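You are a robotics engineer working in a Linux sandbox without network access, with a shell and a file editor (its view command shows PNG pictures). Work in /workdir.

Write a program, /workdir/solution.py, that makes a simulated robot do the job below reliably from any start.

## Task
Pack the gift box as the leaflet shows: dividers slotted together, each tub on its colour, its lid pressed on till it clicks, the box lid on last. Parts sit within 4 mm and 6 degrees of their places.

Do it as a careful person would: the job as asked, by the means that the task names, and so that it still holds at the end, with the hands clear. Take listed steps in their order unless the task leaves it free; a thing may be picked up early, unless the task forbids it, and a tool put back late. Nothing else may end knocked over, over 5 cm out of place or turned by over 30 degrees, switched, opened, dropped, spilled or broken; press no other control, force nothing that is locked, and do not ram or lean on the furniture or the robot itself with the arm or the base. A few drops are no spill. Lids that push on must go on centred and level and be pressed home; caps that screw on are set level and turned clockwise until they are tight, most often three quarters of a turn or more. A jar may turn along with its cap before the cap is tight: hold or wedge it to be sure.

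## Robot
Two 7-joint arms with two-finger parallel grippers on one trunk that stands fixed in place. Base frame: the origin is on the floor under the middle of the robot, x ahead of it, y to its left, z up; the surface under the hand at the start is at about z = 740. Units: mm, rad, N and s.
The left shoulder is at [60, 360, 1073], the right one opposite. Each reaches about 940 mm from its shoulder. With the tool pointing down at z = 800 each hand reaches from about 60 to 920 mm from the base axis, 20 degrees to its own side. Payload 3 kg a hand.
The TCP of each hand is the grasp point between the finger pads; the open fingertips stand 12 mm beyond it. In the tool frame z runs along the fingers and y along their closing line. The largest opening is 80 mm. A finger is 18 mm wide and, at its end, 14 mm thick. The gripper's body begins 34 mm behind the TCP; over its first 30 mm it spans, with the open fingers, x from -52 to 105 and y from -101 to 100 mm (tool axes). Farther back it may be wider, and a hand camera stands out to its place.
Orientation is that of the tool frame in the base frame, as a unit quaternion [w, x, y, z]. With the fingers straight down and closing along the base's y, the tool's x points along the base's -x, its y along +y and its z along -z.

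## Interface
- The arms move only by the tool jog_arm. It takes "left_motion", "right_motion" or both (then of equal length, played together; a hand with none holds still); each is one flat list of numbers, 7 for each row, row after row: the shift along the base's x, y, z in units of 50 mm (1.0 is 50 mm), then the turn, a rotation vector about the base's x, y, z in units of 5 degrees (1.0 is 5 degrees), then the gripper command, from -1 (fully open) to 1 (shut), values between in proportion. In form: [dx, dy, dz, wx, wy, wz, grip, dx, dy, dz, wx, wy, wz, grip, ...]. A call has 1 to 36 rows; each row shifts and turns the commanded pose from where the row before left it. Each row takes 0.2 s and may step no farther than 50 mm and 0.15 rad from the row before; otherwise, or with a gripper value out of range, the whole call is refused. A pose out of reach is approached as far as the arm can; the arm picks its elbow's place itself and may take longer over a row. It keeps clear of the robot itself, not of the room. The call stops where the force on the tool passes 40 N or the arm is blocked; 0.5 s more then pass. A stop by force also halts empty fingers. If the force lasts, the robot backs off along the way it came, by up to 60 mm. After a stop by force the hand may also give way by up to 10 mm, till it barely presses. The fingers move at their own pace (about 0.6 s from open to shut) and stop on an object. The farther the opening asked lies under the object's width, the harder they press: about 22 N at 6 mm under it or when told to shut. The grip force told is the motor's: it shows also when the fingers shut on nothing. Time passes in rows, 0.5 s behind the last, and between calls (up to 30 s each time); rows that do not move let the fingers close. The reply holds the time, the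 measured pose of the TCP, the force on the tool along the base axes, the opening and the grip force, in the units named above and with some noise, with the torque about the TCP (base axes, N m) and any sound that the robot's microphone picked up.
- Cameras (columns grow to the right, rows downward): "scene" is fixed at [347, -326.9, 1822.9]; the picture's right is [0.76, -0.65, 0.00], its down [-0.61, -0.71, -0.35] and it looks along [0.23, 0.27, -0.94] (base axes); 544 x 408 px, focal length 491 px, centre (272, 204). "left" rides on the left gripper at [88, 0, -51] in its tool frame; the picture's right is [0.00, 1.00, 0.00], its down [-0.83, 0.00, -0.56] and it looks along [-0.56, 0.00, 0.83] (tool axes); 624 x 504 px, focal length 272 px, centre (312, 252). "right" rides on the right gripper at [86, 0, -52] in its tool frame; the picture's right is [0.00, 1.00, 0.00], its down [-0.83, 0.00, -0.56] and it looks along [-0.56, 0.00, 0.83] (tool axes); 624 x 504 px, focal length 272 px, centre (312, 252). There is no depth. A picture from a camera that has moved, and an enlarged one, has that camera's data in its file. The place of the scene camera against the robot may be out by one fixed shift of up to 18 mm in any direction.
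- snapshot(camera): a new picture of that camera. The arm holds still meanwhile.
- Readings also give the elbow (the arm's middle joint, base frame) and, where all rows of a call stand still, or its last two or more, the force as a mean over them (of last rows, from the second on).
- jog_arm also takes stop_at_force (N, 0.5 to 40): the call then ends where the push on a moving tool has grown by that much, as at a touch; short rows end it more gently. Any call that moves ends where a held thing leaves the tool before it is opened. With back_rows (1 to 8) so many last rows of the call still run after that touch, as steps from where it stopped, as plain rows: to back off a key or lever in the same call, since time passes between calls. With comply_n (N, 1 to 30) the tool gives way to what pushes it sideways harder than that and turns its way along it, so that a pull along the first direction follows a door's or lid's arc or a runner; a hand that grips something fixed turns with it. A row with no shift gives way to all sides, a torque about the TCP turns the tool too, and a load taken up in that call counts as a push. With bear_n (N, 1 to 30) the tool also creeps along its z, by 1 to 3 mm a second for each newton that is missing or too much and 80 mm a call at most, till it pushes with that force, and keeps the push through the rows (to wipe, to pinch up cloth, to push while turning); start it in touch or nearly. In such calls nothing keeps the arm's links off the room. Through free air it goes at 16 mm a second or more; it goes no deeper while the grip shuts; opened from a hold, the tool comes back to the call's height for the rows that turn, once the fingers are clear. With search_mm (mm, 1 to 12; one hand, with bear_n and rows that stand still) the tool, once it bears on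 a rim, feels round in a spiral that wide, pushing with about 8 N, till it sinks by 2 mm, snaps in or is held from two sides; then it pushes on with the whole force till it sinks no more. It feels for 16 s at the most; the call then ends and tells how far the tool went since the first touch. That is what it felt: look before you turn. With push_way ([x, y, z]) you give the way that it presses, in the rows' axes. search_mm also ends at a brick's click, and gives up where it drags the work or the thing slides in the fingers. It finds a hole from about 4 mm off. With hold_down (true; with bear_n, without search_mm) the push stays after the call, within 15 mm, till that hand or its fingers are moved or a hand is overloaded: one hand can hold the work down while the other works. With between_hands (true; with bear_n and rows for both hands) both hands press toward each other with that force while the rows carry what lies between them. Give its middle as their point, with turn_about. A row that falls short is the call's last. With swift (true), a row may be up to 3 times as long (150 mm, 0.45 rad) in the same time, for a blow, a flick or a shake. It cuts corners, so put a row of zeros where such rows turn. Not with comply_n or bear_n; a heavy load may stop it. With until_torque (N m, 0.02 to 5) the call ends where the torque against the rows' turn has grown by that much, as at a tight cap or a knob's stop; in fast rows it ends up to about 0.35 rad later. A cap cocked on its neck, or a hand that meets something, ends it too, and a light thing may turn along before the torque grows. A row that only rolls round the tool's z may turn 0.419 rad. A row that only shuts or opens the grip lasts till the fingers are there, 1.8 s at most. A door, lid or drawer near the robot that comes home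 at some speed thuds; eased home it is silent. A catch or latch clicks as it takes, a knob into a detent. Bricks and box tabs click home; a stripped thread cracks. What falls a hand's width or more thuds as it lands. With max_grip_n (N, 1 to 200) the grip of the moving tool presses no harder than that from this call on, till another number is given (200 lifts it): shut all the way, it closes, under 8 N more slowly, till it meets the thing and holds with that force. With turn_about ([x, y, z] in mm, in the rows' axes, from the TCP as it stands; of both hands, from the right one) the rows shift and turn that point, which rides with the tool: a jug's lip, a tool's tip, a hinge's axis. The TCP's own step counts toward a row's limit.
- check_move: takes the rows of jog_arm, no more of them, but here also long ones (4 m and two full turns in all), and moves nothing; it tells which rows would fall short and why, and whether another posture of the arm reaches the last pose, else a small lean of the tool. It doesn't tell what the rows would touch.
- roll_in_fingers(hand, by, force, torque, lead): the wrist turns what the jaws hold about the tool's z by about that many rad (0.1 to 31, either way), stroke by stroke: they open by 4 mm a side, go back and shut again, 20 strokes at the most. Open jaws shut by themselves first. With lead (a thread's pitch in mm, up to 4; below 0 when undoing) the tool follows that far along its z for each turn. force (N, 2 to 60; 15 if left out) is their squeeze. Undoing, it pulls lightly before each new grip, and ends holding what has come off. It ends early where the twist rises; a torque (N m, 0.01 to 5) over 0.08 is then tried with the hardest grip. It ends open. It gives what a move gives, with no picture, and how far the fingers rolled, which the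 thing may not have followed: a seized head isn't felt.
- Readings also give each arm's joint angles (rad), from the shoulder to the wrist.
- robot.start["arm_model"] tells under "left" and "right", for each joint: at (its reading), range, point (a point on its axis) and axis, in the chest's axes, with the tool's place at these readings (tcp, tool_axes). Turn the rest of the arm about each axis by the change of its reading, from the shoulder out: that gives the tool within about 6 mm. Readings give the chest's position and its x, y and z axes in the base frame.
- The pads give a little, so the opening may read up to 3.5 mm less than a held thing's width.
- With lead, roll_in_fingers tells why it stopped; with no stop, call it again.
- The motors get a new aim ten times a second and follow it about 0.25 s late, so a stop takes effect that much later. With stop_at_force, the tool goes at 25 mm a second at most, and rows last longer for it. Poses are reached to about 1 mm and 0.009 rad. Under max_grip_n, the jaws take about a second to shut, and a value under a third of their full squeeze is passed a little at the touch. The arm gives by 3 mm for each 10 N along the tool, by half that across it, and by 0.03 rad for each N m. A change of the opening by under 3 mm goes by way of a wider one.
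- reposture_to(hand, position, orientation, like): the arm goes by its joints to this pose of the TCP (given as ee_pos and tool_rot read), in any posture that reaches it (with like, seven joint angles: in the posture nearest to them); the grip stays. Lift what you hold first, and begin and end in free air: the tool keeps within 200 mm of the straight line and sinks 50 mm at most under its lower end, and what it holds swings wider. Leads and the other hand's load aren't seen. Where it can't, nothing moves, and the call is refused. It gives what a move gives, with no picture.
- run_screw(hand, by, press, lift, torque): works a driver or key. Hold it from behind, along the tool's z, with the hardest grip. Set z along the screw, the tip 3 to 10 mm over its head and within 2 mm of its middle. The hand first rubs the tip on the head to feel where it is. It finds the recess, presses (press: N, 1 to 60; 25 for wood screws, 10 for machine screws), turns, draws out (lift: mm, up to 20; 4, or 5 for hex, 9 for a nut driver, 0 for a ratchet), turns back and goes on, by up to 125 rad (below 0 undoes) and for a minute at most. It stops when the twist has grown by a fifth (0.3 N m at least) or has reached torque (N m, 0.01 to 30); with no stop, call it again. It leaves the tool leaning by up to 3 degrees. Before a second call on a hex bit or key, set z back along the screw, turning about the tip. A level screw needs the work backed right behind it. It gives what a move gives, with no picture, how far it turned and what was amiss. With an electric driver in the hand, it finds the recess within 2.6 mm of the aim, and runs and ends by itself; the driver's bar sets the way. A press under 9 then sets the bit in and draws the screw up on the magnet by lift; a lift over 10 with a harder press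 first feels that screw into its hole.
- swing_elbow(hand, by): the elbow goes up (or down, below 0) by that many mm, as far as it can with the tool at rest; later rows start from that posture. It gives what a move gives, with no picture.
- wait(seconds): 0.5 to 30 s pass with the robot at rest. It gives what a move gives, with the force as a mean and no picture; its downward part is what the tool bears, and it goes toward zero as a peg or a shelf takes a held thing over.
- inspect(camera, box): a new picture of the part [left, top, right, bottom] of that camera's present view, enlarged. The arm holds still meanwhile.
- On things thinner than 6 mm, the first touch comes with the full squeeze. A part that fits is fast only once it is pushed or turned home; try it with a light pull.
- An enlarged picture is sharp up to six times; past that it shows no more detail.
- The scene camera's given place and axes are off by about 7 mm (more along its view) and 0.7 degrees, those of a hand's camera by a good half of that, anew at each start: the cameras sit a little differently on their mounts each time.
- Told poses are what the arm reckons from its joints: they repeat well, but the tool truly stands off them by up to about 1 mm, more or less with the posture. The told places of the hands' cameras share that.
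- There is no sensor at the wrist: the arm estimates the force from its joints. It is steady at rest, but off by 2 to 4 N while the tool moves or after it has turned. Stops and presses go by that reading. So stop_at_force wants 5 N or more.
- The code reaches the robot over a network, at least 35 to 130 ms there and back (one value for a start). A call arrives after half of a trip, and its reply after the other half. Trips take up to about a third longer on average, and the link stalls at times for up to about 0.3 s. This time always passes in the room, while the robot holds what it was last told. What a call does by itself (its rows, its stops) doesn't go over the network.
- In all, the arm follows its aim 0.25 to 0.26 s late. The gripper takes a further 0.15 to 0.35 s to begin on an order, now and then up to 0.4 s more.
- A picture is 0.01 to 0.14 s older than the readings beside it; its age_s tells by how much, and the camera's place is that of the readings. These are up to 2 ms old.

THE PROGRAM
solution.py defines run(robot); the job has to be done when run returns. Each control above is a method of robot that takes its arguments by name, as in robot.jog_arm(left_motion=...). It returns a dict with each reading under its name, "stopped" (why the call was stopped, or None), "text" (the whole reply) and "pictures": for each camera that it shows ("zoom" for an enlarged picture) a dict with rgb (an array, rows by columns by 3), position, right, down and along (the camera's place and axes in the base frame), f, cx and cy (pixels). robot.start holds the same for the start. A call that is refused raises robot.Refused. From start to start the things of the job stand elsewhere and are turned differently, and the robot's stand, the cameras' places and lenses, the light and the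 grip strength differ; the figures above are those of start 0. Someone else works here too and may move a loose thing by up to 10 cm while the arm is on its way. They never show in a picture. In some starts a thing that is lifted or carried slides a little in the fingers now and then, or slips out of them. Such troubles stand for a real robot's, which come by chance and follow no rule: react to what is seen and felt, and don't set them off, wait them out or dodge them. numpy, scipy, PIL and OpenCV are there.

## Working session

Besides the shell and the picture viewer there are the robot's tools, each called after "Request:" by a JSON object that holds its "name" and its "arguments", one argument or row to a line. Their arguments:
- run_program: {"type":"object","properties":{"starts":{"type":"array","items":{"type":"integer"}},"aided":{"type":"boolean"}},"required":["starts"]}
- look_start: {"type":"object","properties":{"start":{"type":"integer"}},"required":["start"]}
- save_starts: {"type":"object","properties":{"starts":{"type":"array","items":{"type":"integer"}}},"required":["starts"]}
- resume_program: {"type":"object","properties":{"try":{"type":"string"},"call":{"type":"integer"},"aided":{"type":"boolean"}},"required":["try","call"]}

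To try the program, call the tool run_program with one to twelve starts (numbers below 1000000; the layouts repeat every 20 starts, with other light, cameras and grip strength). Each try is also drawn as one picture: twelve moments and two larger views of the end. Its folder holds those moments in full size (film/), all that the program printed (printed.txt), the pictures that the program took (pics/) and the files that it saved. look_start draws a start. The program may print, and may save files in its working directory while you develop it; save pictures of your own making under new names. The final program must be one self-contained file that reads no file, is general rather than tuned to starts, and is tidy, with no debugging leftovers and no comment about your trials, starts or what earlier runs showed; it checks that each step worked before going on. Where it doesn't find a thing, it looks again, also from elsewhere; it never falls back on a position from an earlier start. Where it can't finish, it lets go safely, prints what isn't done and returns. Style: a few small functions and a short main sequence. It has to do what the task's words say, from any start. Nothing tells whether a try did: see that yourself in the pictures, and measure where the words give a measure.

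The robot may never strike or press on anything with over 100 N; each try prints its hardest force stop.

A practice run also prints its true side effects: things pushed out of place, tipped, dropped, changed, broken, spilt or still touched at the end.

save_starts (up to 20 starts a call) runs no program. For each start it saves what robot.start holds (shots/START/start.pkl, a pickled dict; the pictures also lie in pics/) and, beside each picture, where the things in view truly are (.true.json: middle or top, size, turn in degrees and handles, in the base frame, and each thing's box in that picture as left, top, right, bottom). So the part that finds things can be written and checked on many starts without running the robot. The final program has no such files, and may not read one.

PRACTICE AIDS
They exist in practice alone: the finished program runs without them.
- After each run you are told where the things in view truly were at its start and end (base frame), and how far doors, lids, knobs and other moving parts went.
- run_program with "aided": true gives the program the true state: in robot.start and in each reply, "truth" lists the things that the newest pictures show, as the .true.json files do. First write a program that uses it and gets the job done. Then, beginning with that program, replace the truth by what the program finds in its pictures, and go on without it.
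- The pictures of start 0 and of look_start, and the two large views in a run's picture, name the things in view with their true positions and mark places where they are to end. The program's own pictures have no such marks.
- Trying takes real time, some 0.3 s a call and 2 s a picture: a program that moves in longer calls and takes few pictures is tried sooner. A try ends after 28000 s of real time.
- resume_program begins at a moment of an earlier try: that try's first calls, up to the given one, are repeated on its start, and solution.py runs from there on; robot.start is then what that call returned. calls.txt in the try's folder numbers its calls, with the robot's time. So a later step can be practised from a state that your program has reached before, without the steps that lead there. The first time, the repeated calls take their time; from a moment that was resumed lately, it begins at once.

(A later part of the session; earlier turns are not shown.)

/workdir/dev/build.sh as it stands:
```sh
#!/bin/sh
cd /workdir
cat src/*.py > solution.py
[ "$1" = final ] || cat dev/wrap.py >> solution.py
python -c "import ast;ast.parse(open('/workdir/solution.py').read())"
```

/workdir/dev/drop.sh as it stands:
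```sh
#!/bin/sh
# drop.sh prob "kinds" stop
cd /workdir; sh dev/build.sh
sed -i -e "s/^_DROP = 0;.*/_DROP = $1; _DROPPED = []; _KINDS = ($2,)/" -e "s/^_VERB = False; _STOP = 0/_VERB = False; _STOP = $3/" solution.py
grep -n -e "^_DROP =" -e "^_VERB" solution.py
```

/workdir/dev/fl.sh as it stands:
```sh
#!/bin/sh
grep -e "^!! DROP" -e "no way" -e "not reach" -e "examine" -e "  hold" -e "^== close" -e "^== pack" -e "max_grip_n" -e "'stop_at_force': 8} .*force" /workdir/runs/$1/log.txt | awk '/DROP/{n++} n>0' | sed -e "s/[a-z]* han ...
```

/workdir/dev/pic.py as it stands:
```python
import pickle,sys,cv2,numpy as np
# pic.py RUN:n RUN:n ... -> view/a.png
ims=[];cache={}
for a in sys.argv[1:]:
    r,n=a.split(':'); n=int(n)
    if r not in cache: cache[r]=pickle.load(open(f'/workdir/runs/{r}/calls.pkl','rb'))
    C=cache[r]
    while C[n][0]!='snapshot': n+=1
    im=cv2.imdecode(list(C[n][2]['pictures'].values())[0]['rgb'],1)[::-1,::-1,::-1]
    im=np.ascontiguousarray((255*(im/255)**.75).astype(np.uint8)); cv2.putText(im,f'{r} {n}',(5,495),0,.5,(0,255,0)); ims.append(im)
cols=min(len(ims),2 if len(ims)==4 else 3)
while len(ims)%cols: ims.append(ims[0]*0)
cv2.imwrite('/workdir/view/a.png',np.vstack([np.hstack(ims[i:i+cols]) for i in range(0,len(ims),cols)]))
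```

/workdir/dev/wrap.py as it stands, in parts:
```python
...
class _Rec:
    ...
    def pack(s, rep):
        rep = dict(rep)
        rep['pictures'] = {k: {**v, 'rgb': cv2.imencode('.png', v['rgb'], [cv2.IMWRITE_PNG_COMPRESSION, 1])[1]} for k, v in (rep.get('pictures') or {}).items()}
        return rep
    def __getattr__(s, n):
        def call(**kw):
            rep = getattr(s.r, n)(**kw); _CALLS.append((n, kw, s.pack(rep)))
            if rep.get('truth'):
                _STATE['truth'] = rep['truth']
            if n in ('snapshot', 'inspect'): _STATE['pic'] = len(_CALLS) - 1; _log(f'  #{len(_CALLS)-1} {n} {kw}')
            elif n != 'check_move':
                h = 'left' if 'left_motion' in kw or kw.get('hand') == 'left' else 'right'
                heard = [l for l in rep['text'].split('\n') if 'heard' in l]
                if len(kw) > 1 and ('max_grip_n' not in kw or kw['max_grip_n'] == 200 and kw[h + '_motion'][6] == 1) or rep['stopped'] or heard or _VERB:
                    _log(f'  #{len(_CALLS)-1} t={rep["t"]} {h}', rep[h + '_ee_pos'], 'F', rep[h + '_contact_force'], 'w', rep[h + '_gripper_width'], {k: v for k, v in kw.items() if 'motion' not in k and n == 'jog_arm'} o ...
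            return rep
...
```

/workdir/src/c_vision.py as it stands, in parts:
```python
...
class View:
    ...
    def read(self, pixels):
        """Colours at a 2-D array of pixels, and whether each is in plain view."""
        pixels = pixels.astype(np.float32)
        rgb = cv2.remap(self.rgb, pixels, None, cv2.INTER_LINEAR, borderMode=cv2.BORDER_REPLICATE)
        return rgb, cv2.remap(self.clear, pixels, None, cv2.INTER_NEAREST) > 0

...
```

```bash
cd /workdir && cat > dev/sheet.py <<'E'
import pickle,sys,glob,re,cv2,numpy as np
# sheet.py RUN : the last look at the open box of every start
ims=[]
for d in sorted(glob.glob(f'/workdir/runs/{sys.argv[1]}_*')):
    L=open(d+'/log.txt').read(); m=re.findall(r'== close_box call (\d+)',L)
    C=pickle.load(open(d+'/calls.pkl','rb')); n=int(m[0]) if m else len(C)-1
    while C[n][0]!='snapshot': n-=1
    im=cv2.imdecode(list(C[n][2]['pictures'].values())[0]['rgb'],1)[::-1,::-1,::-1]
    im=np.ascontiguousarray((255*(im/255)**.75).astype(np.uint8)); im=cv2.resize(im,None,fx=.64,fy=.64,interpolation=cv2.INTER_AREA)
    cv2.putText(im,d.split('/')[-1],(5,15),0,.5,(0,255,0)); ims.append(im)
while len(ims)%4: ims.append(ims[0]*0)
cv2.imwrite('/workdir/view/a.png',np.vstack([np.hstack(ims[i:i+4]) for i in range(0,len(ims),4)]))
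E
python dev/sheet.py 033; grep -A22 "== pack_divider short" runs/033_start51/log.txt | sed -n 24,60p | cut -c1-160; sed -n '/#247/,/#262/p' runs/033_start51/log.txt | cut -c1-170
```

```text
  #71 snapshot {'camera': 'left'}
    fit sight short divider m=0.92 at [687.8 232.4 748.5] h=-93.7 tilt=1.2 moved [-0.9 -0.1  0. ]  0.0s
    pick short divider [688.1 232.4 748.5] yaw -94 lean 0.0
    settle x1 [ 0.63  0.59  0.44 -0.07  0.25  0.09] goal [690.4 268.3 793.5]
  #73 t=150.8 left [691.5, 269.5, 771.8] F [0.3, 1.1, 0.8] w 20.4 {'stop_at_force': 8} 
  #74 t=152.4 left [691.6, 269.4, 771.9] F [0.9, 1.4, 1.2] w 2.2 {'max_grip_n': 200} 
  #78 snapshot {'camera': 'left'}
  #79 snapshot {'camera': 'right'}
    fit as_held short divider m=0.60 at [570.8 -71.8 840.2] h=1.8 tilt=0.7 moved [ 1.2  0.8 -1.9]  0.0s
    fit fitted box m=0.59 at [569.8 -86.8 739.4] h=1.9 tilt=0.0 moved [-0.1 -0.2  0.1]  0.2s
    settle x1 [ 0.   -0.51  0.84  0.12 -0.23 -0.08] goal [532.7 -53.8 798.4]
  #81 t=171.1 left [532.3, -53.3, 773.4] F [-1.4, -0.4, 0.0] w 2.2 {'stop_at_force': 7} eft hand): the force on the tool changed by as muc
  #85 snapshot {'camera': 'left'}
  #86 snapshot {'camera': 'right'}
    fit as_held short divider m=0.74 at [572.3 -71.4 847.8] h=2.1 tilt=9.0 moved [3.2 1.  6.1]  0.0s
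    fit fitted box m=0.56 at [569.9 -86.3 739.4] h=1.6 tilt=0.0 moved [ 0.1  0.5 -0. ]  0.2s
    settle x1 [ 0.22 -0.29  0.65  0.14 -0.06  0.08] goal [534.3 -54.  798.2]
  #88 t=181.4 left [534.4, -54.4, 773.4] F [-0.5, -0.2, 0.5] w 2.2 {'stop_at_force': 7} eft hand): the force on the tool changed by as muc
  #92 snapshot {'camera': 'left'}
  #93 snapshot {'camera': 'right'}
  #247 t=468.4 right [472.7, -339.3, 757.4] F [-1.2, 0.0, 1.7] w 52.9 {'max_grip_n': 200} 
  #250 snapshot {'camera': 'right'}
    fit as_held tub lid m=0.58 at [ 554.8 -135.   838.9] h=46.8 tilt=2.2 moved [-2.6  0.6  2.8]  2.5s
    fit fitted box m=0.89 at [569.3 -87.3 739.3] h=1.8 tilt=0.0 moved [ 0.2 -0.4 -0. ]  0.0s
    fit place walnut tub m=0.63 at [ 538.8 -156.6  743.3] h=-43.2 tilt=0.0 moved [ 1.2  0.7 -0. ]  0.0s
    settle x1 [-0.54  0.31 -0.21  0.18 -0.22  0.04] goal [ 540.8 -155.5  807.1]
  #252 t=480.9 right [540.7, -156.0, 795.2] F [-1.2, -1.9, 0.6] w 52.5 {'stop_at_force': 7} ght hand): the force on the tool changed by as muc
  #255 snapshot {'camera': 'right'}
    fit as_held tub lid m=0.52 at [ 559.6 -133.4  836.2] h=46.8 tilt=10.7 moved [ 1.   0.5 -0.4]  1.9s
    fit fitted box m=0.82 at [569.7 -86.7 739.3] h=1.8 tilt=0.0 moved [0.4 0.5 0. ]  0.0s
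    fit place walnut tub m=0.69 at [ 538.5 -156.3  743.4] h=-43.2 tilt=0.0 moved [0.8 0.1 0.1]  0.0s
    settle x1 [ 0.04 -0.3   0.45  0.14 -0.18  0.1 ] goal [ 538.4 -157.8  807.6]
  #257 t=490.1 right [538.7, -157.7, 791.6] F [1.7, 1.4, 0.2] w 52.5 {'stop_at_force': 7} ght hand): the force on the tool changed by as muc heard: snap
== confirm call 261
  #263 snapshot {'camera': 'right'}
    fit fitted box m=0.81 at [569.2 -87.1 739.3] h=1.9 tilt=0.0 moved [-0.4 -0.3  0. ]  0.0s
    fit confirm tub lid m=0.85 at [ 538.4 -155.8  779.4] h=46.9 tilt=0.8 moved [ 0.9 -0.5  1.6]  0.0s
== close_tub almond call 263
  #265 snapshot {'camera': 'right'}
    find tray [ 512. -341.    0.]
    find tub lid [ 553. -417.   -0.] [ 553. -264.    0.] [ 472. -264.    0.] [ 561. -543.   -0.]
    find box lid [ 722. -358.    8.]
  #267 snapshot {'camera': 'right'}
    fit sight tub lid m=0.89 at [ 560.6 -542.1  740.3] h=45.0 tilt=0.0 moved [1.1 1.8 0.3]  0.0s
    pick tub lid [ 560.6 -542.1  740.3] yaw 45 lean 0.0
    settle x1 [ 0.62 -0.17 -0.03  0.11  0.04 -0.18] goal [ 560.6 -542.1  776.3]
  #269 t=510.1 right [561.5, -542.4, 755.1] F [0.0, -1.6, 0.8] w 61.0 {'stop_at_force': 8} 
  #270 t=511.7 right [561.5, -542.3, 755.0] F [-1.5, -0.6, -0.6] w 52.5 {'max_grip_n': 200} 
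  #273 snapshot {'camera': 'right'}
    fit as_held tub lid m=0.67 at [622.3 -64.6 836.2] h=47.0 tilt=2.1 moved [-2.   1.2  0.3]  0.0s
    fit fitted box m=0.69 at [568.8 -87.7 739.3] h=1.5 tilt=0.0 moved [-0.5 -0.6 -0. ]  0.0s
    fit place almond tub m=0.68 at [603.9 -85.  743.3] h=-43.5 tilt=0.0 moved [-0.4  2.1 -0. ]  0.0s
    settle x1 [ 0.48 -0.08  0.37  0.21 -0.29 -0.04] goal [605.8 -84.8 809.6]
  #275 t=525.2 right [606.9, -84.9, 794.5] F [-0.7, 0.5, 2.6] w 52.5 {'stop_at_force': 7} ght hand): the force on the tool changed by as muc
  #276 t=526.8 right [605.9, -84.8, 792.9] F [2.2, 1.5, 11.8] w 52.5 {'stop_at_force': 30}  heard: snap
== confirm call 281
  #283 snapshot {'camera': 'right'}
    fit fitted box m=0.76 at [568.7 -87.6 739.3] h=1.5 tilt=0.0 moved [-0.   0.1  0. ]  0.0s
    fit confirm tub lid m=0.84 at [604.3 -85.1 779.6] h=46.5 tilt=1.0 moved [ 2.3 -0.1  1.8]  0.0s
== close_tub date call 283
  #285 t=539.6 right [529.4, -427.1, 1058.8] F [-0.3, 0.6, 0.2] w 79.9 reposture_to 
  #286 snapshot {'camera': 'right'}
    find tray [ 512. -341.    0.]
    find tub lid [ 553. -416.    0.] [ 552. -264.   -0.] [ 472. -264.    0.]
    find box lid [ 721. -358.    8.]
  #288 snapshot {'camera': 'right'}
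    fit sight tub lid m=0.77 at [ 553.  -414.9  744.1] h=45.0 tilt=0.0 moved [1.7 0.5 0.1]  0.0s
    pick tub lid [ 553.  -414.9  744.1] yaw 45 lean 0.0
    settle x1 [ 0.51 -0.53 -0.08 -0.02 -0.26  0.08] goal [ 553.  -414.9  780.1]
  #290 t=550.1 right [554.3, -414.8, 757.9] F [1.3, 0.9, 2.6] w 61.0 {'stop_at_force': 8} 
  #291 t=551.8 right [554.4, -414.8, 758.0] F [1.0, 0.5, 1.6] w 52.2 {'max_grip_n': 200} 
  #294 snapshot {'camera': 'right'}
    fit as_held tub lid m=0.65 at [554.5 -66.9 835.5] h=46.7 tilt=0.8 moved [-0.1  1.2  0.4]  0.1s
    fit fitted box m=0.78 at [569.5 -88.  739.4] h=1.9 tilt=0.0 moved [ 0.8 -0.4  0. ]  0.0s
    fit place date tub m=0.67 at [535.1 -86.9 743.3] h=-43.1 tilt=0.0 moved [-1.8  1.3 -0. ]  0.0s
    settle x1 [ 0.11 -0.13 -0.56  0.   -0.14 -0.25] goal [535.9 -87.7 809.4]
  #296 t=563.4 right [536.0, -87.7, 793.6] F [0.8, -2.8, 2.7] w 52.2 {'stop_at_force': 7} ght hand): the force on the tool changed by as muc
  #297 t=565.0 right [535.8, -87.2, 791.7] F [2.0, 1.0, 13.4] w 52.2 {'stop_at_force': 30}  heard: snap
== confirm call 302
  #304 snapshot {'camera': 'right'}
    fit fitted box m=0.74 at [569.5 -88.  739.4] h=1.8 tilt=0.0 moved [-0.  -0.1  0. ]  0.0s
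    fit confirm tub lid m=0.87 at [533.8 -88.1 779.4] h=46.8 tilt=0.9 moved [-0.4  1.9  1.5]  0.0s
== close_tub cashew call 304
  #306 t=577.9 right [529.0, -427.6, 1059.5] F [-0.4, 3.7, -2.9] w 79.9 reposture_to 
  #307 snapshot {'camera': 'right'}
    find tray [ 512. -341.    0.]
    find tub lid [ 472. -263.    0.] [ 552. -263.   -0.]
    find box lid [ 722. -358.    8.]
  #309 snapshot {'camera': 'right'}
    fit sight tub lid m=0.85 at [ 552.7 -263.   744.2] h=45.0 tilt=0.0 moved [1.5 0.2 0.2]  0.0s
    pick tub lid [ 552.7 -263.   744.2] yaw 45 lean 0.0
    settle x1 [-0.57  0.6  -0.27 -0.3   0.12 -0.28] goal [ 552.7 -263.   780.2]
  #311 t=588.2 right [552.2, -262.8, 758.1] F [0.6, 1.2, -1.0] w 61.0 {'stop_at_force': 8} 
  #312 t=590.3 right [552.1, -262.8, 758.1] F [0.6, 1.0, -1.4] w 52.2 {'max_grip_n': 200} 
  #315 snapshot {'camera': 'right'}
    fit as_held tub lid m=0.64 at [620.    3.2 837.2] h=46.7 tilt=1.6 moved [-1.1  1.1  1.4]  0.1s
    fit fitted box m=0.56 at [568.6 -87.1 739.5] h=1.7 tilt=0.0 moved [-0.8  0.9  0.1]  0.2s
    fit place cashew tub m=0.72 at [600.7 -17.7 743.5] h=-43.3 tilt=0.0 moved [-0.3  0.4 -0. ]  0.0s
    settle x1 [ 0.08  0.13 -0.53  0.11 -0.16  0.11] goal [602.  -17.9 808.6]
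  #317 t=601.6 right [603.1, -17.5, 793.8] F [-1.5, -0.8, 1.3] w 52.2 {'stop_at_force': 7} ight hand): the force on the tool changed by as mu
  #318 t=603.1 right [601.8, -18.0, 792.0] F [3.9, 1.3, 13.4] w 52.2 {'stop_at_force': 30}  heard: snap
== confirm call 323
  #325 snapshot {'camera': 'right'}
    fit fitted box m=0.45 at [569.6 -87.  739.7] h=2.3 tilt=0.0 moved [1.  0.1 0.2]  0.2s
    fit confirm tub lid m=0.87 at [600.3 -18.1 779.8] h=47.3 tilt=1.1 moved [-0.7  0.1  1.6]  0.0s
== close_tub raisin call 325
  #327 t=617.2 right [529.8, -427.6, 1059.6] F [-1.9, -1.6, 1.0] w 79.9 reposture_to 
  #328 snapshot {'camera': 'right'}
    find tray [ 512. -341.    0.]
    find tub lid [ 472. -264.   -0.]
    find box lid [ 721. -358.    8.]
  #330 snapshot {'camera': 'right'}
    fit sight tub lid m=0.79 at [ 472.7 -262.9  744.1] h=45.0 tilt=0.0 moved [1.9 0.6 0.1]  0.0s
    pick tub lid [ 472.7 -262.9  744.1] yaw 45 lean 0.0
    settle x1 [ 0.26  0.14 -0.45 -0.04  0.11 -0.03] goal [ 472.7 -262.9  780.1]
  #332 t=627.3 right [472.7, -262.8, 757.6] F [1.8, 1.1, 3.5] w 61.0 {'stop_at_force': 8} 
  #333 t=628.9 right [472.7, -262.8, 757.7] F [1.9, 1.3, 3.6] w 52.2 {'max_grip_n': 200} 
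  #336 snapshot {'camera': 'right'}
    fit as_held tub lid m=0.66 at [552.1   2.2 838.3] h=47.2 tilt=1.5 moved [-0.7  1.   1.6]  0.0s
    fit fitted box m=0.58 at [569.4 -87.  739.7] h=1.8 tilt=0.0 moved [-0.2 -0.  -0. ]  0.2s
    fit place raisin tub m=0.60 at [533.8 -19.4 743.6] h=-43.2 tilt=0.0 moved [-0.1  0.9 -0.1]  0.0s
    settle x1 [-0.71 -0.29  0.68 -0.04 -0.18 -0.13] goal [534.8 -19.8 808.6]
  #338 t=640.0 right [535.3, -19.2, 792.9] F [-0.1, -0.7, 2.9] w 52.2 {'stop_at_force': 7} ight hand): the force on the tool changed by as mu
  #339 t=641.6 right [535.0, -19.6, 791.3] F [1.7, 2.0, 16.1] w 52.2 {'stop_at_force': 30}  heard: snap
== confirm call 344
  #346 snapshot {'camera': 'right'}
    fit fitted box m=0.54 at [569.6 -87.2 739.7] h=1.8 tilt=0.0 moved [ 0.1 -0.2  0. ]  0.2s
    fit confirm tub lid m=0.83 at [534.2 -19.3 779.7] h=46.8 tilt=1.0 moved [1.2 0.1 1.5]  0.0s
== close_box call 346
  #348 t=655.3 right [529.9, -427.3, 1059.9] F [-0.5, -0.4, -1.2] w 79.9 reposture_to 
  #349 snapshot {'camera': 'right'}
    find tray [ 512. -341.    0.]
    find box lid [ 721. -358.    8.]
  #351 snapshot {'camera': 'right'}
    fit sight box lid m=0.65 at [ 722.8 -358.1  740.1] h=7.8 tilt=0.0 moved [ 1.3 -0.7 -0. ]  0.0s
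    pick box lid [ 722.8 -358.1  740.1] yaw 8 lean 0.0
    settle x1 [ 0.38  0.27 -0.77 -0.26  0.23 -0.24] goal [ 722.8 -358.1  814.1]
  #353 t=667.3 right [722.2, -358.3, 792.0] F [0.5, 0.5, 1.2] w 40.0 {'stop_at_force': 8} 
  #354 t=668.9 right [722.2, -358.4, 792.1] F [1.2, -0.1, 1.8] w 21.8 {'max_grip_n': 200} 
  #358 snapshot {'camera': 'right'}
  #359 snapshot {'camera': 'left'}
    fit as_held box lid m=0.64 at [569.4 -86.5 824.6] h=2.4 tilt=0.4 moved [-0.4  0.5 -0.5]  0.1s
    fit fitted box m=0.61 at [571.6 -87.9 739.6] h=1.5 tilt=0.0 moved [ 1.9 -0.7 -0. ]  0.0s
    settle x1 [ 0.21 -0.21  0.52  0.13 -0.02  0.07] goal [571.9 -88.5 849.1]
  #361 t=685.4 right [571.8, -88.5, 807.2] F [-1.6, 2.3, -1.3] w 21.8 {'stop_at_force': 7} ight hand): the force on the tool changed by as mu
== confirm call 365
  #368 snapshot {'camera': 'right'}
  #369 snapshot {'camera': 'left'}
    fit confirm box lid m=0.67 at [571.6 -88.7 754.9] h=1.4 tilt=0.5 moved [ 0.  -0.8  0.3]  0.1s
real 893 calls 372
```

View /workdir/view/a.png

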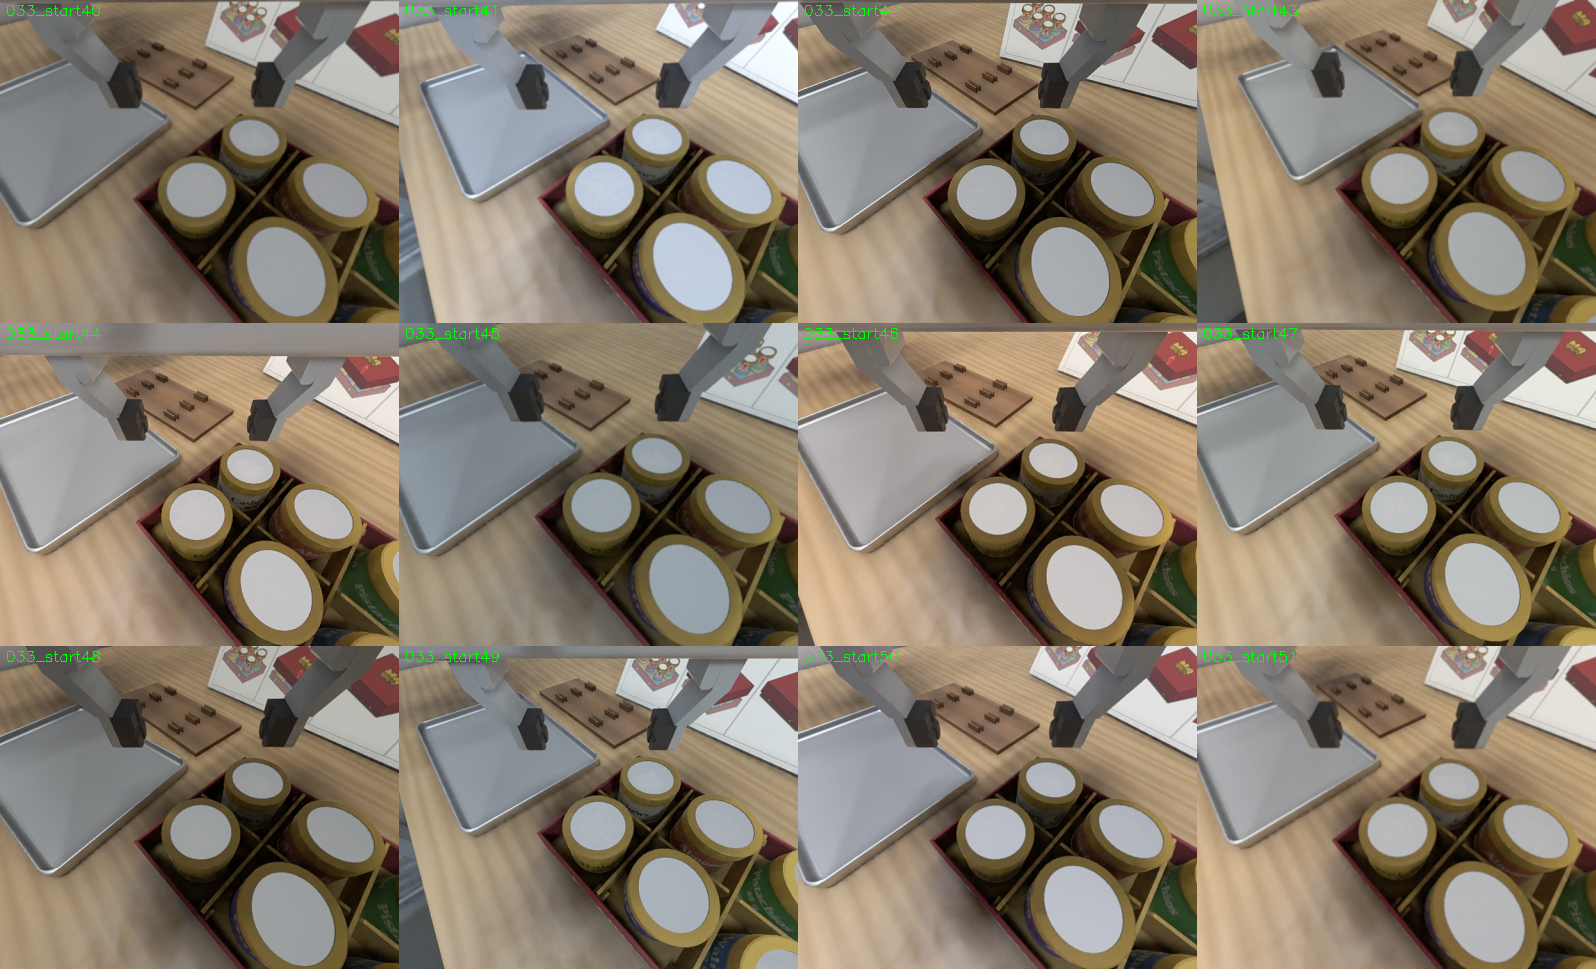

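```bash
cd /workdir && grep -v snapshot runs/033_start51/log.txt | sed -n 14,75p | sed -e 's/  */ /g' | grep -v -e "find_box" -e calibrate | cut -c1-130; python dev/pic.py 033_start51:78 033_start51:79 033_start51:85 033_start51:86
```

```text
 mount 0.6 -0.65 3.09 0.149 -0.063 -0.553 box [565.9 -87. 740. ] 1.88 
 mount 1.29 0.23 6.24 -0.164 -0.379 0.153 box [567.6 -86.8 740. ] 1.69 
== pack_divider long divider call 21
 find long divider [720. 230. -94.]
 find short divider [688. 232. -93.] [654. 234. -93.]
 fit sight long divider m=0.81 at [721.2 229.7 747.4] h=-93.5 tilt=0.7 moved [0.5 1.4 0. ] 0.0s
 pick long divider [721.3 229.7 747.4] yaw -94 lean 0.0
 settle x1 [ 0.24 0.04 -0.57 0.16 -0.17 -0.04] goal [725.6 299.5 792.4]
 #27 t=57.3 left [725.2, 299.4, 769.7] F [0.8, -0.2, -1.0] w 20.0 {'stop_at_force': 8} 
 #28 t=58.9 left [725.2, 299.5, 769.7] F [1.2, 0.1, -1.3] w 2.2 {'max_grip_n': 200} 
 fit as_held long divider m=0.67 at [549.1 -87. 841.1] h=-88.5 tilt=0.7 moved [-0.4 0.5 -1.2] 0.0s
 fit fitted box m=0.50 at [567.6 -86.8 739.6] h=1.6 tilt=0.0 moved [ 0.1 -0.1 -0.4] 0.2s
 settle x1 [ 0.36 -0.26 0.08 0.24 -0.08 -0.01] goal [565.7 -16.9 798.6]
 #35 t=76.5 left [565.8, -17.4, 765.2] F [-1.2, 1.7, 3.5] w 2.2 {'stop_at_force': 7} 
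== confirm call 39
 fit fitted box m=0.61 at [567.9 -86.7 739.5] h=1.5 tilt=0.0 moved [ 0.3 0.1 -0.1] 0.0s
 fit confirm long divider m=0.50 at [568.1 -86.7 741.5] h=-88.5 tilt=0.7 moved [-0. 0.2 -2. ] 0.2s
== pack_divider short divider call 43
 find short divider [654. 233. -93.] [688. 231. -93.]
 fit sight short divider m=0.86 at [653.5 234.1 748.5] h=-93.7 tilt=1.2 moved [-0.6 -0.4 0. ] 0.0s
 pick short divider [653.8 234.1 748.5] yaw -94 lean 0.0
 settle x1 [ 0.11 0.12 0.23 0.15 -0.33 -0.19] goal [656.1 270. 793.5]
 #50 t=102.9 left [656.0, 270.3, 771.6] F [0.3, -1.3, 0.7] w 20.0 {'stop_at_force': 8} 
 #51 t=104.3 left [655.9, 270.3, 771.7] F [-0.1, -0.8, 1.1] w 2.2 {'max_grip_n': 200} 
 fit as_held short divider m=0.67 at [ 569. -139.6 838.2] h=1.7 tilt=1.0 moved [ 0.1 0.7 -2.4] 0.0s
 fit fitted box m=0.61 at [568. -86.7 739.3] h=1.6 tilt=0.0 moved [ 0. 0. -0.3] 0.0s
 settle x1 [-0.36 0.24 -0.23 0.34 0.12 0.02] goal [ 532.9 -121.9 798.3]
 #58 t=123.7 left [533.4, -122.0, 770.6] F [-0.4, 0.0, -1.0] w 2.2 {'stop_at_force': 7} eft hand): the force on the tool changed b
== confirm call 62
 fit fitted box m=0.55 at [569.9 -86.6 739.3] h=1.9 tilt=0.0 moved [ 1.9 -0. 0.1] 0.2s
 fit confirm short divider m=0.46 at [ 571.1 -120.3 741.6] h=1.6 tilt=0.1 moved [ 0.1 0.5 -1.7] 0.2s
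== pack_divider short divider call 66
 find short divider [688. 231. -93.]
 fit sight short divider m=0.92 at [687.8 232.4 748.5] h=-93.7 tilt=1.2 moved [-0.9 -0.1 0. ] 0.0s
 pick short divider [688.1 232.4 748.5] yaw -94 lean 0.0
 settle x1 [ 0.63 0.59 0.44 -0.07 0.25 0.09] goal [690.4 268.3 793.5]
 #73 t=150.8 left [691.5, 269.5, 771.8] F [0.3, 1.1, 0.8] w 20.4 {'stop_at_force': 8} 
 #74 t=152.4 left [691.6, 269.4, 771.9] F [0.9, 1.4, 1.2] w 2.2 {'max_grip_n': 200} 
 fit as_held short divider m=0.60 at [570.8 -71.8 840.2] h=1.8 tilt=0.7 moved [ 1.2 0.8 -1.9] 0.0s
 fit fitted box m=0.59 at [569.8 -86.8 739.4] h=1.9 tilt=0.0 moved [-0.1 -0.2 0.1] 0.2s
 settle x1 [ 0. -0.51 0.84 0.12 -0.23 -0.08] goal [532.7 -53.8 798.4]
 #81 t=171.1 left [532.3, -53.3, 773.4] F [-1.4, -0.4, 0.0] w 2.2 {'stop_at_force': 7} eft hand): the force on the tool changed by
 fit as_held short divider m=0.74 at [572.3 -71.4 847.8] h=2.1 tilt=9.0 moved [3.2 1. 6.1] 0.0s
 fit fitted box m=0.56 at [569.9 -86.3 739.4] h=1.6 tilt=0.0 moved [ 0.1 0.5 -0. ] 0.2s
 settle x1 [ 0.22 -0.29 0.65 0.14 -0.06 0.08] goal [534.3 -54. 798.2]
 #88 t=181.4 left [534.4, -54.4, 773.4] F [-0.5, -0.2, 0.5] w 2.2 {'stop_at_force': 7} eft hand): the force on the tool changed by
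 fit as_held short divider m=0.65 at [571.1 -72.4 848.5] h=1.7 tilt=7.7 moved [2.1 0.1 6.7] 0.0s
 fit fitted box m=0.61 at [570.5 -86.9 739.5] h=1.7 tilt=0.0 moved [ 0.6 -0.6 0.1] 0.0s
 settle x1 [-0.23 -0.12 0.24 -0.09 0. -0.15] goal [532.5 -54.7 796.7]
 #95 t=191.7 left [533.1, -55.0, 768.4] F [0.0, 0.7, 0.9] w 2.2 {'stop_at_force': 7} eft hand): the force on the tool changed by a
== confirm call 99
```

View /workdir/view/a.png

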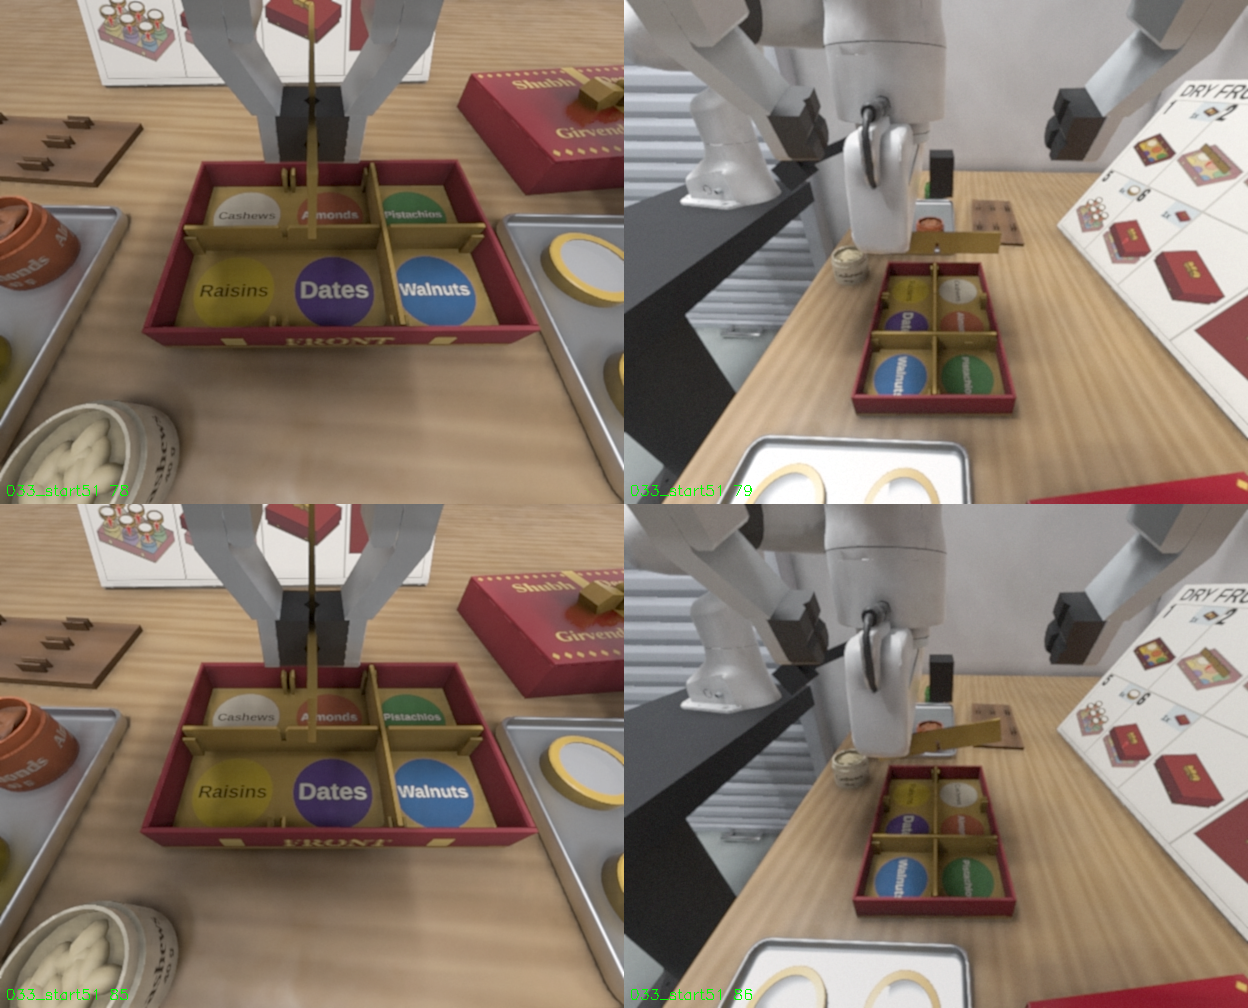

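```bash
cd /workdir && cp solution.py dev/sol_033.py && sh dev/drop.sh 0.7 "'tub lid'" 15
```

```text
1172:_VERB = False; _STOP = 15
1248:_DROP = 0.7; _DROPPED = []; _KINDS = ('tub lid',)
```

Request:
{"name": "run_program", "arguments": {
  "starts": [1,2,4,5,6,8],
  "aided": true
}}

```text
start 1: the program ran to its end; ended at 1041 s after 466 calls; force stops 0; side effects: none; picture: runs/034_start1/film.png
truly, at the start (base frame, mm): gift box middle [557.0, -15.0, 755.0], turned -84.0 degrees; long divider middle [713.0, 262.0, 761.0], turned -89.0 degrees; short divider middle [679.0, 261.0, 761.0], turned -89.0 degrees; short divider middle [645.0, 261.0, 761.0], turned -89.0 degrees; cashew tub middle [473.0, 250.0, 765.0], turned -90.0 degrees; almond tub middle [422.0, 5.0, 761.0], turned -49.0 degrees; pistachio tub middle [553.0, 326.0, 765.0], turned -50.0 degrees; raisin tub middle [500.0, 165.0, 765.0], turned 176.0 degrees; date tub middle [553.0, 250.0, 765.0], turned -10.0 degrees; walnut tub middle [451.0, 401.0, 761.0], turned -73.0 degrees; gift box lid middle [705.0, -320.0, 767.0], turned -90.0 degrees; tub lid middle [552.0, -213.0, 750.0], turned 90.0 degrees; tub lid middle [552.0, -289.0, 750.0], turned 90.0 degrees; tub lid middle [552.0, -365.0, 750.0], turned 90.0 degrees; tub lid middle [472.0, -214.0, 750.0], turned 90.0 degrees; tub lid middle [472.0, -290.0, 750.0], turned 90.0 degrees
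truly, at the end (base frame, mm): gift box middle [555.0, -16.0, 755.0], turned -84.0 degrees; long divider middle [555.0, -17.0, 757.0], turned -84.0 degrees; short divider middle [551.0, 17.0, 757.0], turned 6.0 degrees; short divider middle [560.0, -50.0, 757.0], turned 6.0 degrees; cashew tub middle [583.0, 56.0, 765.0], turned -84.0 degrees; almond tub middle [589.0, -12.0, 765.0], turned -43.0 degrees; pistachio tub middle [598.0, -80.0, 765.0], turned -44.0 degrees; raisin tub middle [516.0, 48.0, 765.0], turned -177.0 degrees; date tub middle [521.0, -21.0, 765.0], turned -4.0 degrees; walnut tub middle [529.0, -88.0, 765.0], turned -66.0 degrees; gift box lid middle [705.0, -320.0, 767.0], turned -90.0 degrees; tub lid middle [516.0, 48.0, 784.0], turned 145.0 degrees; tub lid middle [598.0, -80.0, 784.0], turned 106.0 degrees; tub lid middle [521.0, -21.0, 784.0], turned 96.0 degrees; tub lid middle [583.0, 56.0, 784.0], turned 59.0 degrees; tub lid middle [529.0, -88.0, 784.0], turned 84.0 degrees
Setback: test drop
Setback: test drop
Setback: test drop
Setback: test drop
Not done: box lid

start 2: the program ran to its end; ended at 1089 s after 500 calls; force stops 1, the hardest at 41 N; side effects: none; picture: runs/034_start2/film.png
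truly, at the start (base frame, mm): gift box middle [618.0, -12.0, 755.0], turned -91.0 degrees; long divider middle [767.0, 250.0, 761.0], turned -90.0 degrees; short divider middle [733.0, 250.0, 761.0], turned -90.0 degrees; short divider middle [699.0, 250.0, 761.0], turned -90.0 degrees; cashew tub middle [491.0, -42.0, 761.0], turned 114.0 degrees; almond tub middle [538.0, 457.0, 761.0], turned 131.0 degrees; pistachio tub middle [544.0, 158.0, 765.0], turned 11.0 degrees; raisin tub middle [509.0, 239.0, 765.0], turned -163.0 degrees; date tub middle [500.0, 82.0, 761.0], turned -86.0 degrees; walnut tub middle [561.0, 334.0, 765.0], turned -24.0 degrees; gift box lid middle [772.0, -325.0, 767.0], turned -101.0 degrees; tub lid middle [599.0, -214.0, 750.0], turned 91.0 degrees; tub lid middle [600.0, -290.0, 750.0], turned 91.0 degrees; tub lid middle [601.0, -366.0, 750.0], turned 91.0 degrees; tub lid middle [519.0, -216.0, 750.0], turned 91.0 degrees; tub lid middle [520.0, -292.0, 750.0], turned 91.0 degrees
truly, at the end (base frame, mm): gift box middle [618.0, -13.0, 755.0], turned -92.0 degrees; long divider middle [618.0, -13.0, 757.0], turned -92.0 degrees; short divider middle [620.0, 20.0, 757.0], turned -2.0 degrees; short divider middle [617.0, -47.0, 757.0], turned -1.0 degrees; cashew tub middle [656.0, 55.0, 765.0], turned 112.0 degrees; almond tub middle [660.0, -13.0, 765.0], turned 129.0 degrees; pistachio tub middle [649.0, -81.0, 765.0], turned 8.0 degrees; raisin tub middle [587.0, 58.0, 765.0], turned -165.0 degrees; date tub middle [588.0, -16.0, 765.0], turned -90.0 degrees; walnut tub middle [582.0, -77.0, 765.0], turned -27.0 degrees; gift box lid middle [772.0, -325.0, 767.0], turned -101.0 degrees; tub lid middle [587.0, 58.0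, 784.0], turned 85.0 degrees; tub lid middle [649.0, -81.0, 784.0], turned 4.0 degrees; tub lid middle [656.0, 55.0, 784.0], turned 116.0 degrees; tub lid middle [660.0, -13.0, 784.0], turned 79.0 degrees; tub lid middle [582.0, -77.0, 784.0], turned 94.0 degrees
Setback: test drop
Setback: test drop
Setback: test drop
Setback: test drop
Setback: the right hand was stopped: stopped in row 3 (right hand): the force on the tool passed its limit at 41 N (the readings are from after the stop); the commanded pose is now the measured one
Not done: box lid

start 4: the program ran to its end; ended at 1008 s after 450 calls; force stops 0; side effects: none; picture: runs/034_start4/film.png
truly, at the start (base frame, mm): gift box middle [528.0, -70.0, 755.0], turned -90.0 degrees; long divider middle [658.0, 208.0, 761.0], turned -86.0 degrees; short divider middle [624.0, 205.0, 761.0], turned -86.0 degrees; short divider middle [591.0, 203.0, 761.0], turned -86.0 degrees; cashew tub middle [398.0, -106.0, 761.0], turned -153.0 degrees; almond tub middle [336.0, -9.0, 761.0], turned -35.0 degrees; pistachio tub middle [466.0, 363.0, 761.0], turned 27.0 degrees; raisin tub middle [495.0, 223.0, 765.0], turned -4.0 degrees; date tub middle [509.0, 120.0, 765.0], turned 141.0 degrees; walnut tub middle [424.0, 107.0, 765.0], turned -125.0 degrees; gift box lid middle [650.0, -346.0, 767.0], turned -86.0 degrees; tub lid middle [503.0, -264.0, 750.0], turned 90.0 degrees; tub lid middle [503.0, -340.0, 750.0], turned 90.0 degrees; tub lid middle [493.0, -415.0, 750.0], turned 12.0 degrees; tub lid middle [423.0, -264.0, 750.0], turned 90.0 degrees; tub lid middle [423.0, -340.0, 750.0], turned 90.0 degrees
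truly, at the end (base frame, mm): gift box middle [528.0, -71.0, 755.0], turned -90.0 degrees; long divider middle [528.0, -72.0, 757.0], turned -90.0 degrees; short divider middle [529.0, -38.0, 757.0], turned 0.0 degrees; short divider middle [529.0, -105.0, 757.0], turned 0.0 degrees; cashew tub middle [561.0, -4.0, 765.0], turned -152.0 degrees; almond tub middle [563.0, -70.0, 765.0], turned -34.0 degrees; pistachio tub middle [562.0, -139.0, 765.0], turned 27.0 degrees; raisin tub middle [495.0, -4.0, 765.0], turned -4.0 degrees; date tub middle [493.0, -72.0, 765.0], turned 142.0 degrees; walnut tub middle [494.0, -139.0, 765.0], turned -125.0 degrees; gift box lid middle [650.0, -346.0, 767.0], turned -86.0 degrees; tub lid middle [561.0, -4.0, 784.0], turned 134.0 degrees; tub lid middle [562.0, -139.0, 784.0], turned 171.0 degrees; tub lid middle [494.0, -139.0, 784.0], turned 2.0 degrees; tub lid middle [495.0, -4.0, 784.0], turned 5.0 degrees; tub lid middle [563.0, -70.0, 784.0], turned 70.0 degrees
Setback: test drop
Setback: test drop
Setback: test drop
Setback: test drop
Not done: box lid

start 5: the program ran to its end; ended at 1959 s after 931 calls; force stops 0; side effects: none; picture: runs/034_start5/film.png
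truly, at the start (base frame, mm): gift box middle [628.0, -20.0, 755.0], turned -90.0 degrees; long divider middle [759.0, 267.0, 761.0], turned -86.0 degrees; short divider middle [725.0, 264.0, 761.0], turned -86.0 degrees; short divider middle [691.0, 262.0, 761.0], turned -86.0 degrees; cashew tub middle [523.0, 250.0, 765.0], turned -90.0 degrees; almond tub middle [507.0, 330.0, 765.0], turned 137.0 degrees; pistachio tub middle [610.0, 402.0, 761.0], turned 165.0 degrees; raisin tub middle [490.0, 71.0, 761.0], turned 104.0 degrees; date tub middle [603.0, 250.0, 765.0], turned -10.0 degrees; walnut tub middle [493.0, 417.0, 761.0], turned -168.0 degrees; gift box lid middle [750.0, -303.0, 767.0], turned -89.0 degrees; tub lid middle [603.0, -214.0, 750.0], turned 90.0 degrees; tub lid middle [603.0, -290.0, 750.0], turned 90.0 degrees; tub lid middle [603.0, -366.0, 750.0], turned 90.0 degrees; tub lid middle [523.0, -214.0, 750.0], turned 90.0 degrees; tub lid middle [523.0, -290.0, 750.0], turned 90.0 degrees
truly, at the end (base frame, mm): gift box middle [628.0, -16.0, 755.0], turned -92.0 degrees; long divider middle [628.0, -16.0, 757.0], turned -92.0 degrees; short divider middle [627.0, -50.0, 757.0], turned -2.0 degrees; short divider middle [629.0, 18.0, 757.0], turned -2.0 degrees; cashew tub middle [665.0, 52.0, 765.0], turned -95.0 degrees; almond tub middle [660.0, -19.0, 765.0], turned 149.0 degrees; pistachio tub middle [662.0, -85.0, 765.0], turned 161.0 degrees; raisin tub middle [596.0, 54.0, 765.0], turned 107.0 degrees; date tub middle [595.0, -16.0, 765.0], turned -16.0 degrees; walnut tub middle [592.0, -81.0, 765.0], turned -170.0 degrees; gift box lid middle [750.0, -303.0, 767.0], turned -89.0 degrees; tub lid middle [608.0, -217.0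, 750.0], turned 90.0 degrees; tub lid middle [662.0, -85.0, 784.0], turned -12.0 degrees; tub lid middle [611.0, -370.0, 750.0], turned 90.0 degrees; tub lid middle [531.0, -220.0, 750.0], turned 90.0 degrees; tub lid middle [592.0, -81.0, 784.0], turned 98.0 degrees
Setback: the short divider does not go into its place
Setback: the short divider does not go into its place
Setback: the walnut tub is not seen in the hand
Setback: the left hand was stopped: stopped in row 6 (left hand): the held thing left the tool; the commanded pose is now the measured one
Setback: the almond tub is not seen in its place
Setback: the almond tub is not seen in its place
Setback: the left hand was stopped: stopped in row 6 (left hand): the held thing left the tool; the commanded pose is now the measured one
Setback: the left hand was stopped: stopped in row 6 (left hand): the held thing left the tool; the commanded pose is now the measured one
Setback: test drop
Setback: test drop
Setback: the almond tub is not in its place
Setback: the almond tub is not in its place
Setback: the fingers met something beside the tub lid
Setback: the almond tub is not in its place
Setback: the tub lid does not go into its place
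Setback: the tub lid does not go into its place
Setback: the almond tub is not in its place
Not done: lid on the almond tub, lid on the date tub, lid on the cashew tub, lid on the raisin tub, box lid

start 6: the program ran to its end; ended at 1505 s after 653 calls; force stops 0; side effects: none; picture: runs/034_start6/film.png
truly, at the start (base frame, mm): gift box middle [610.0, -107.0, 755.0], turned -91.0 degrees; long divider middle [758.0, 184.0, 761.0], turned -86.0 degrees; short divider middle [724.0, 181.0, 761.0], turned -86.0 degrees; short divider middle [690.0, 178.0, 761.0], turned -86.0 degrees; cashew tub middle [525.0, 318.0, 761.0], turned 134.0 degrees; almond tub middle [479.0, -17.0, 761.0], turned 113.0 degrees; pistachio tub middle [603.0, 226.0, 765.0], turned -50.0 degrees; raisin tub middle [444.0, -139.0, 761.0], turned -56.0 degrees; date tub middle [603.0, 150.0, 765.0], turned -10.0 degrees; walnut tub middle [506.0, 79.0, 765.0], turned 6.0 degrees; gift box lid middle [759.0, -420.0, 767.0], turned -87.0 degrees; tub lid middle [603.0, -314.0, 750.0], turned 90.0 degrees; tub lid middle [603.0, -390.0, 750.0], turned 90.0 degrees; tub lid middle [603.0, -466.0, 750.0], turned 90.0 degrees; tub lid middle [523.0, -314.0, 750.0], turned 90.0 degrees; tub lid middle [523.0, -390.0, 750.0], turned 90.0 degrees
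truly, at the end (base frame, mm): gift box middle [611.0, -108.0, 755.0], turned -91.0 degrees; long divider middle [612.0, -108.0, 757.0], turned -91.0 degrees; short divider middle [613.0, -74.0, 757.0], turned -1.0 degrees; short divider middle [612.0, -142.0, 757.0], turned 0.0 degrees; cashew tub middle [646.0, -41.0, 765.0], turned 134.0 degrees; almond tub middle [646.0, -108.0, 765.0], turned 113.0 degrees; pistachio tub middle [645.0, -176.0, 765.0], turned -51.0 degrees; raisin tub middle [579.0, -39.0, 765.0], turned -56.0 degrees; date tub middle [578.0, -107.0, 765.0], turned -11.0 degrees; walnut tub middle [577.0, -176.0, 765.0], turned 5.0 degrees; gift box lid middle [759.0, -420.0, 767.0], turned -87.0 degrees; tub lid middle [646.0, -41.0, 784.0], turned 87.0 degrees; tub lid middle [645.0, -176.0, 784.0], turned 100.0 degrees; tub lid middle [578.0, -107.0, 784.0], turned -178.0 degrees; tub lid middle [686.0, -3.0, 763.0], turned 91.0 degrees; tub lid middle [646.0, -108.0, 784.0], turned 90.0 degrees
Setback: test drop
Setback: test drop
Setback: test drop
Setback: the tub lid does not go into its place
Setback: the tub lid does not go into its place
Setback: test drop
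Setback: no tub lid is to be seen
Setback: no tub lid is to be seen
Setback: no tub lid is to be seen
Setback: the right hand does not reach
Setback: no tub lid is to be seen
Setback: no tub lid is to be seen
Setback: no tub lid is to be seen
Setback: the right hand does not reach
Not done: lid on the raisin tub, box lid

start 8: the program ran to its end; ended at 1326 s after 632 calls; force stops 0; side effects: none; picture: runs/034_start8/film.png
truly, at the start (base frame, mm): gift box middle [631.0, -27.0, 755.0], turned -89.0 degrees; long divider middle [767.0, 250.0, 761.0], turned -90.0 degrees; short divider middle [733.0, 250.0, 761.0], turned -90.0 degrees; short divider middle [699.0, 250.0, 761.0], turned -90.0 degrees; cashew tub middle [501.0, 282.0, 765.0], turned 38.0 degrees; almond tub middle [547.0, 168.0, 765.0], turned 26.0 degrees; pistachio tub middle [611.0, 411.0, 761.0], turned -104.0 degrees; raisin tub middle [490.0, 16.0, 761.0], turned 147.0 degrees; date tub middle [607.0, 268.0, 765.0], turned -94.0 degrees; walnut tub middle [507.0, 413.0, 761.0], turned -3.0 degrees; gift box lid middle [793.0, -332.0, 767.0], turned -71.0 degrees; tub lid middle [603.0, -197.0, 750.0], turned -53.0 degrees; tub lid middle [603.0, -290.0, 750.0], turned 90.0 degrees; tub lid middle [603.0, -366.0, 750.0], turned 90.0 degrees; tub lid middle [523.0, -214.0, 750.0], turned 90.0 degrees; tub lid middle [523.0, -290.0, 750.0], turned 90.0 degrees
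truly, at the end (base frame, mm): gift box middle [632.0, -27.0, 755.0], turned -89.0 degrees; long divider middle [632.0, -27.0, 757.0], turned -89.0 degrees; short divider middle [632.0, -61.0, 757.0], turned 1.0 degrees; short divider middle [632.0, 7.0, 757.0], turned 1.0 degrees; cashew tub middle [658.0, 37.0, 765.0], turned 37.0 degrees; almond tub middle [667.0, -24.0, 765.0], turned 27.0 degrees; pistachio tub middle [668.0, -96.0, 765.0], turned -103.0 degrees; raisin tub middle [598.0, 39.0, 765.0], turned 148.0 degrees; date tub middle [598.0, -27.0, 765.0], turned -93.0 degrees; walnut tub middle [599.0, -97.0, 765.0], turned -2.0 degrees; gift box lid middle [793.0, -332.0, 767.0], turned -71.0 degrees; tub lid middle [601.0, -205.0, 750.0], turned -52.0 degrees; tub lid middle [668.0, -96.0, 784.0], turned 101.0 degrees; tub lid middle [598.0, -27.0, 784.0], turned 94.0 degrees; tub lid middle [675.0, 52.0, 781.0], turned 95.0 degrees; tub lid middle [599.0, -97.0, 784.0], turned 18.0 degrees
Setback: test drop
Setback: test drop
Setback: test drop
Setback: the right hand does not reach
Setback: the right hand does not reach
Setback: the tub lid does not go into its place
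Setback: the tub lid does not go into its place
Setback: the tub lid does not go into its place
Setback: the cashew tub is not in its place
Setback: the right hand does not reach
Not done: lid on the cashew tub, lid on the raisin tub, box lid
```

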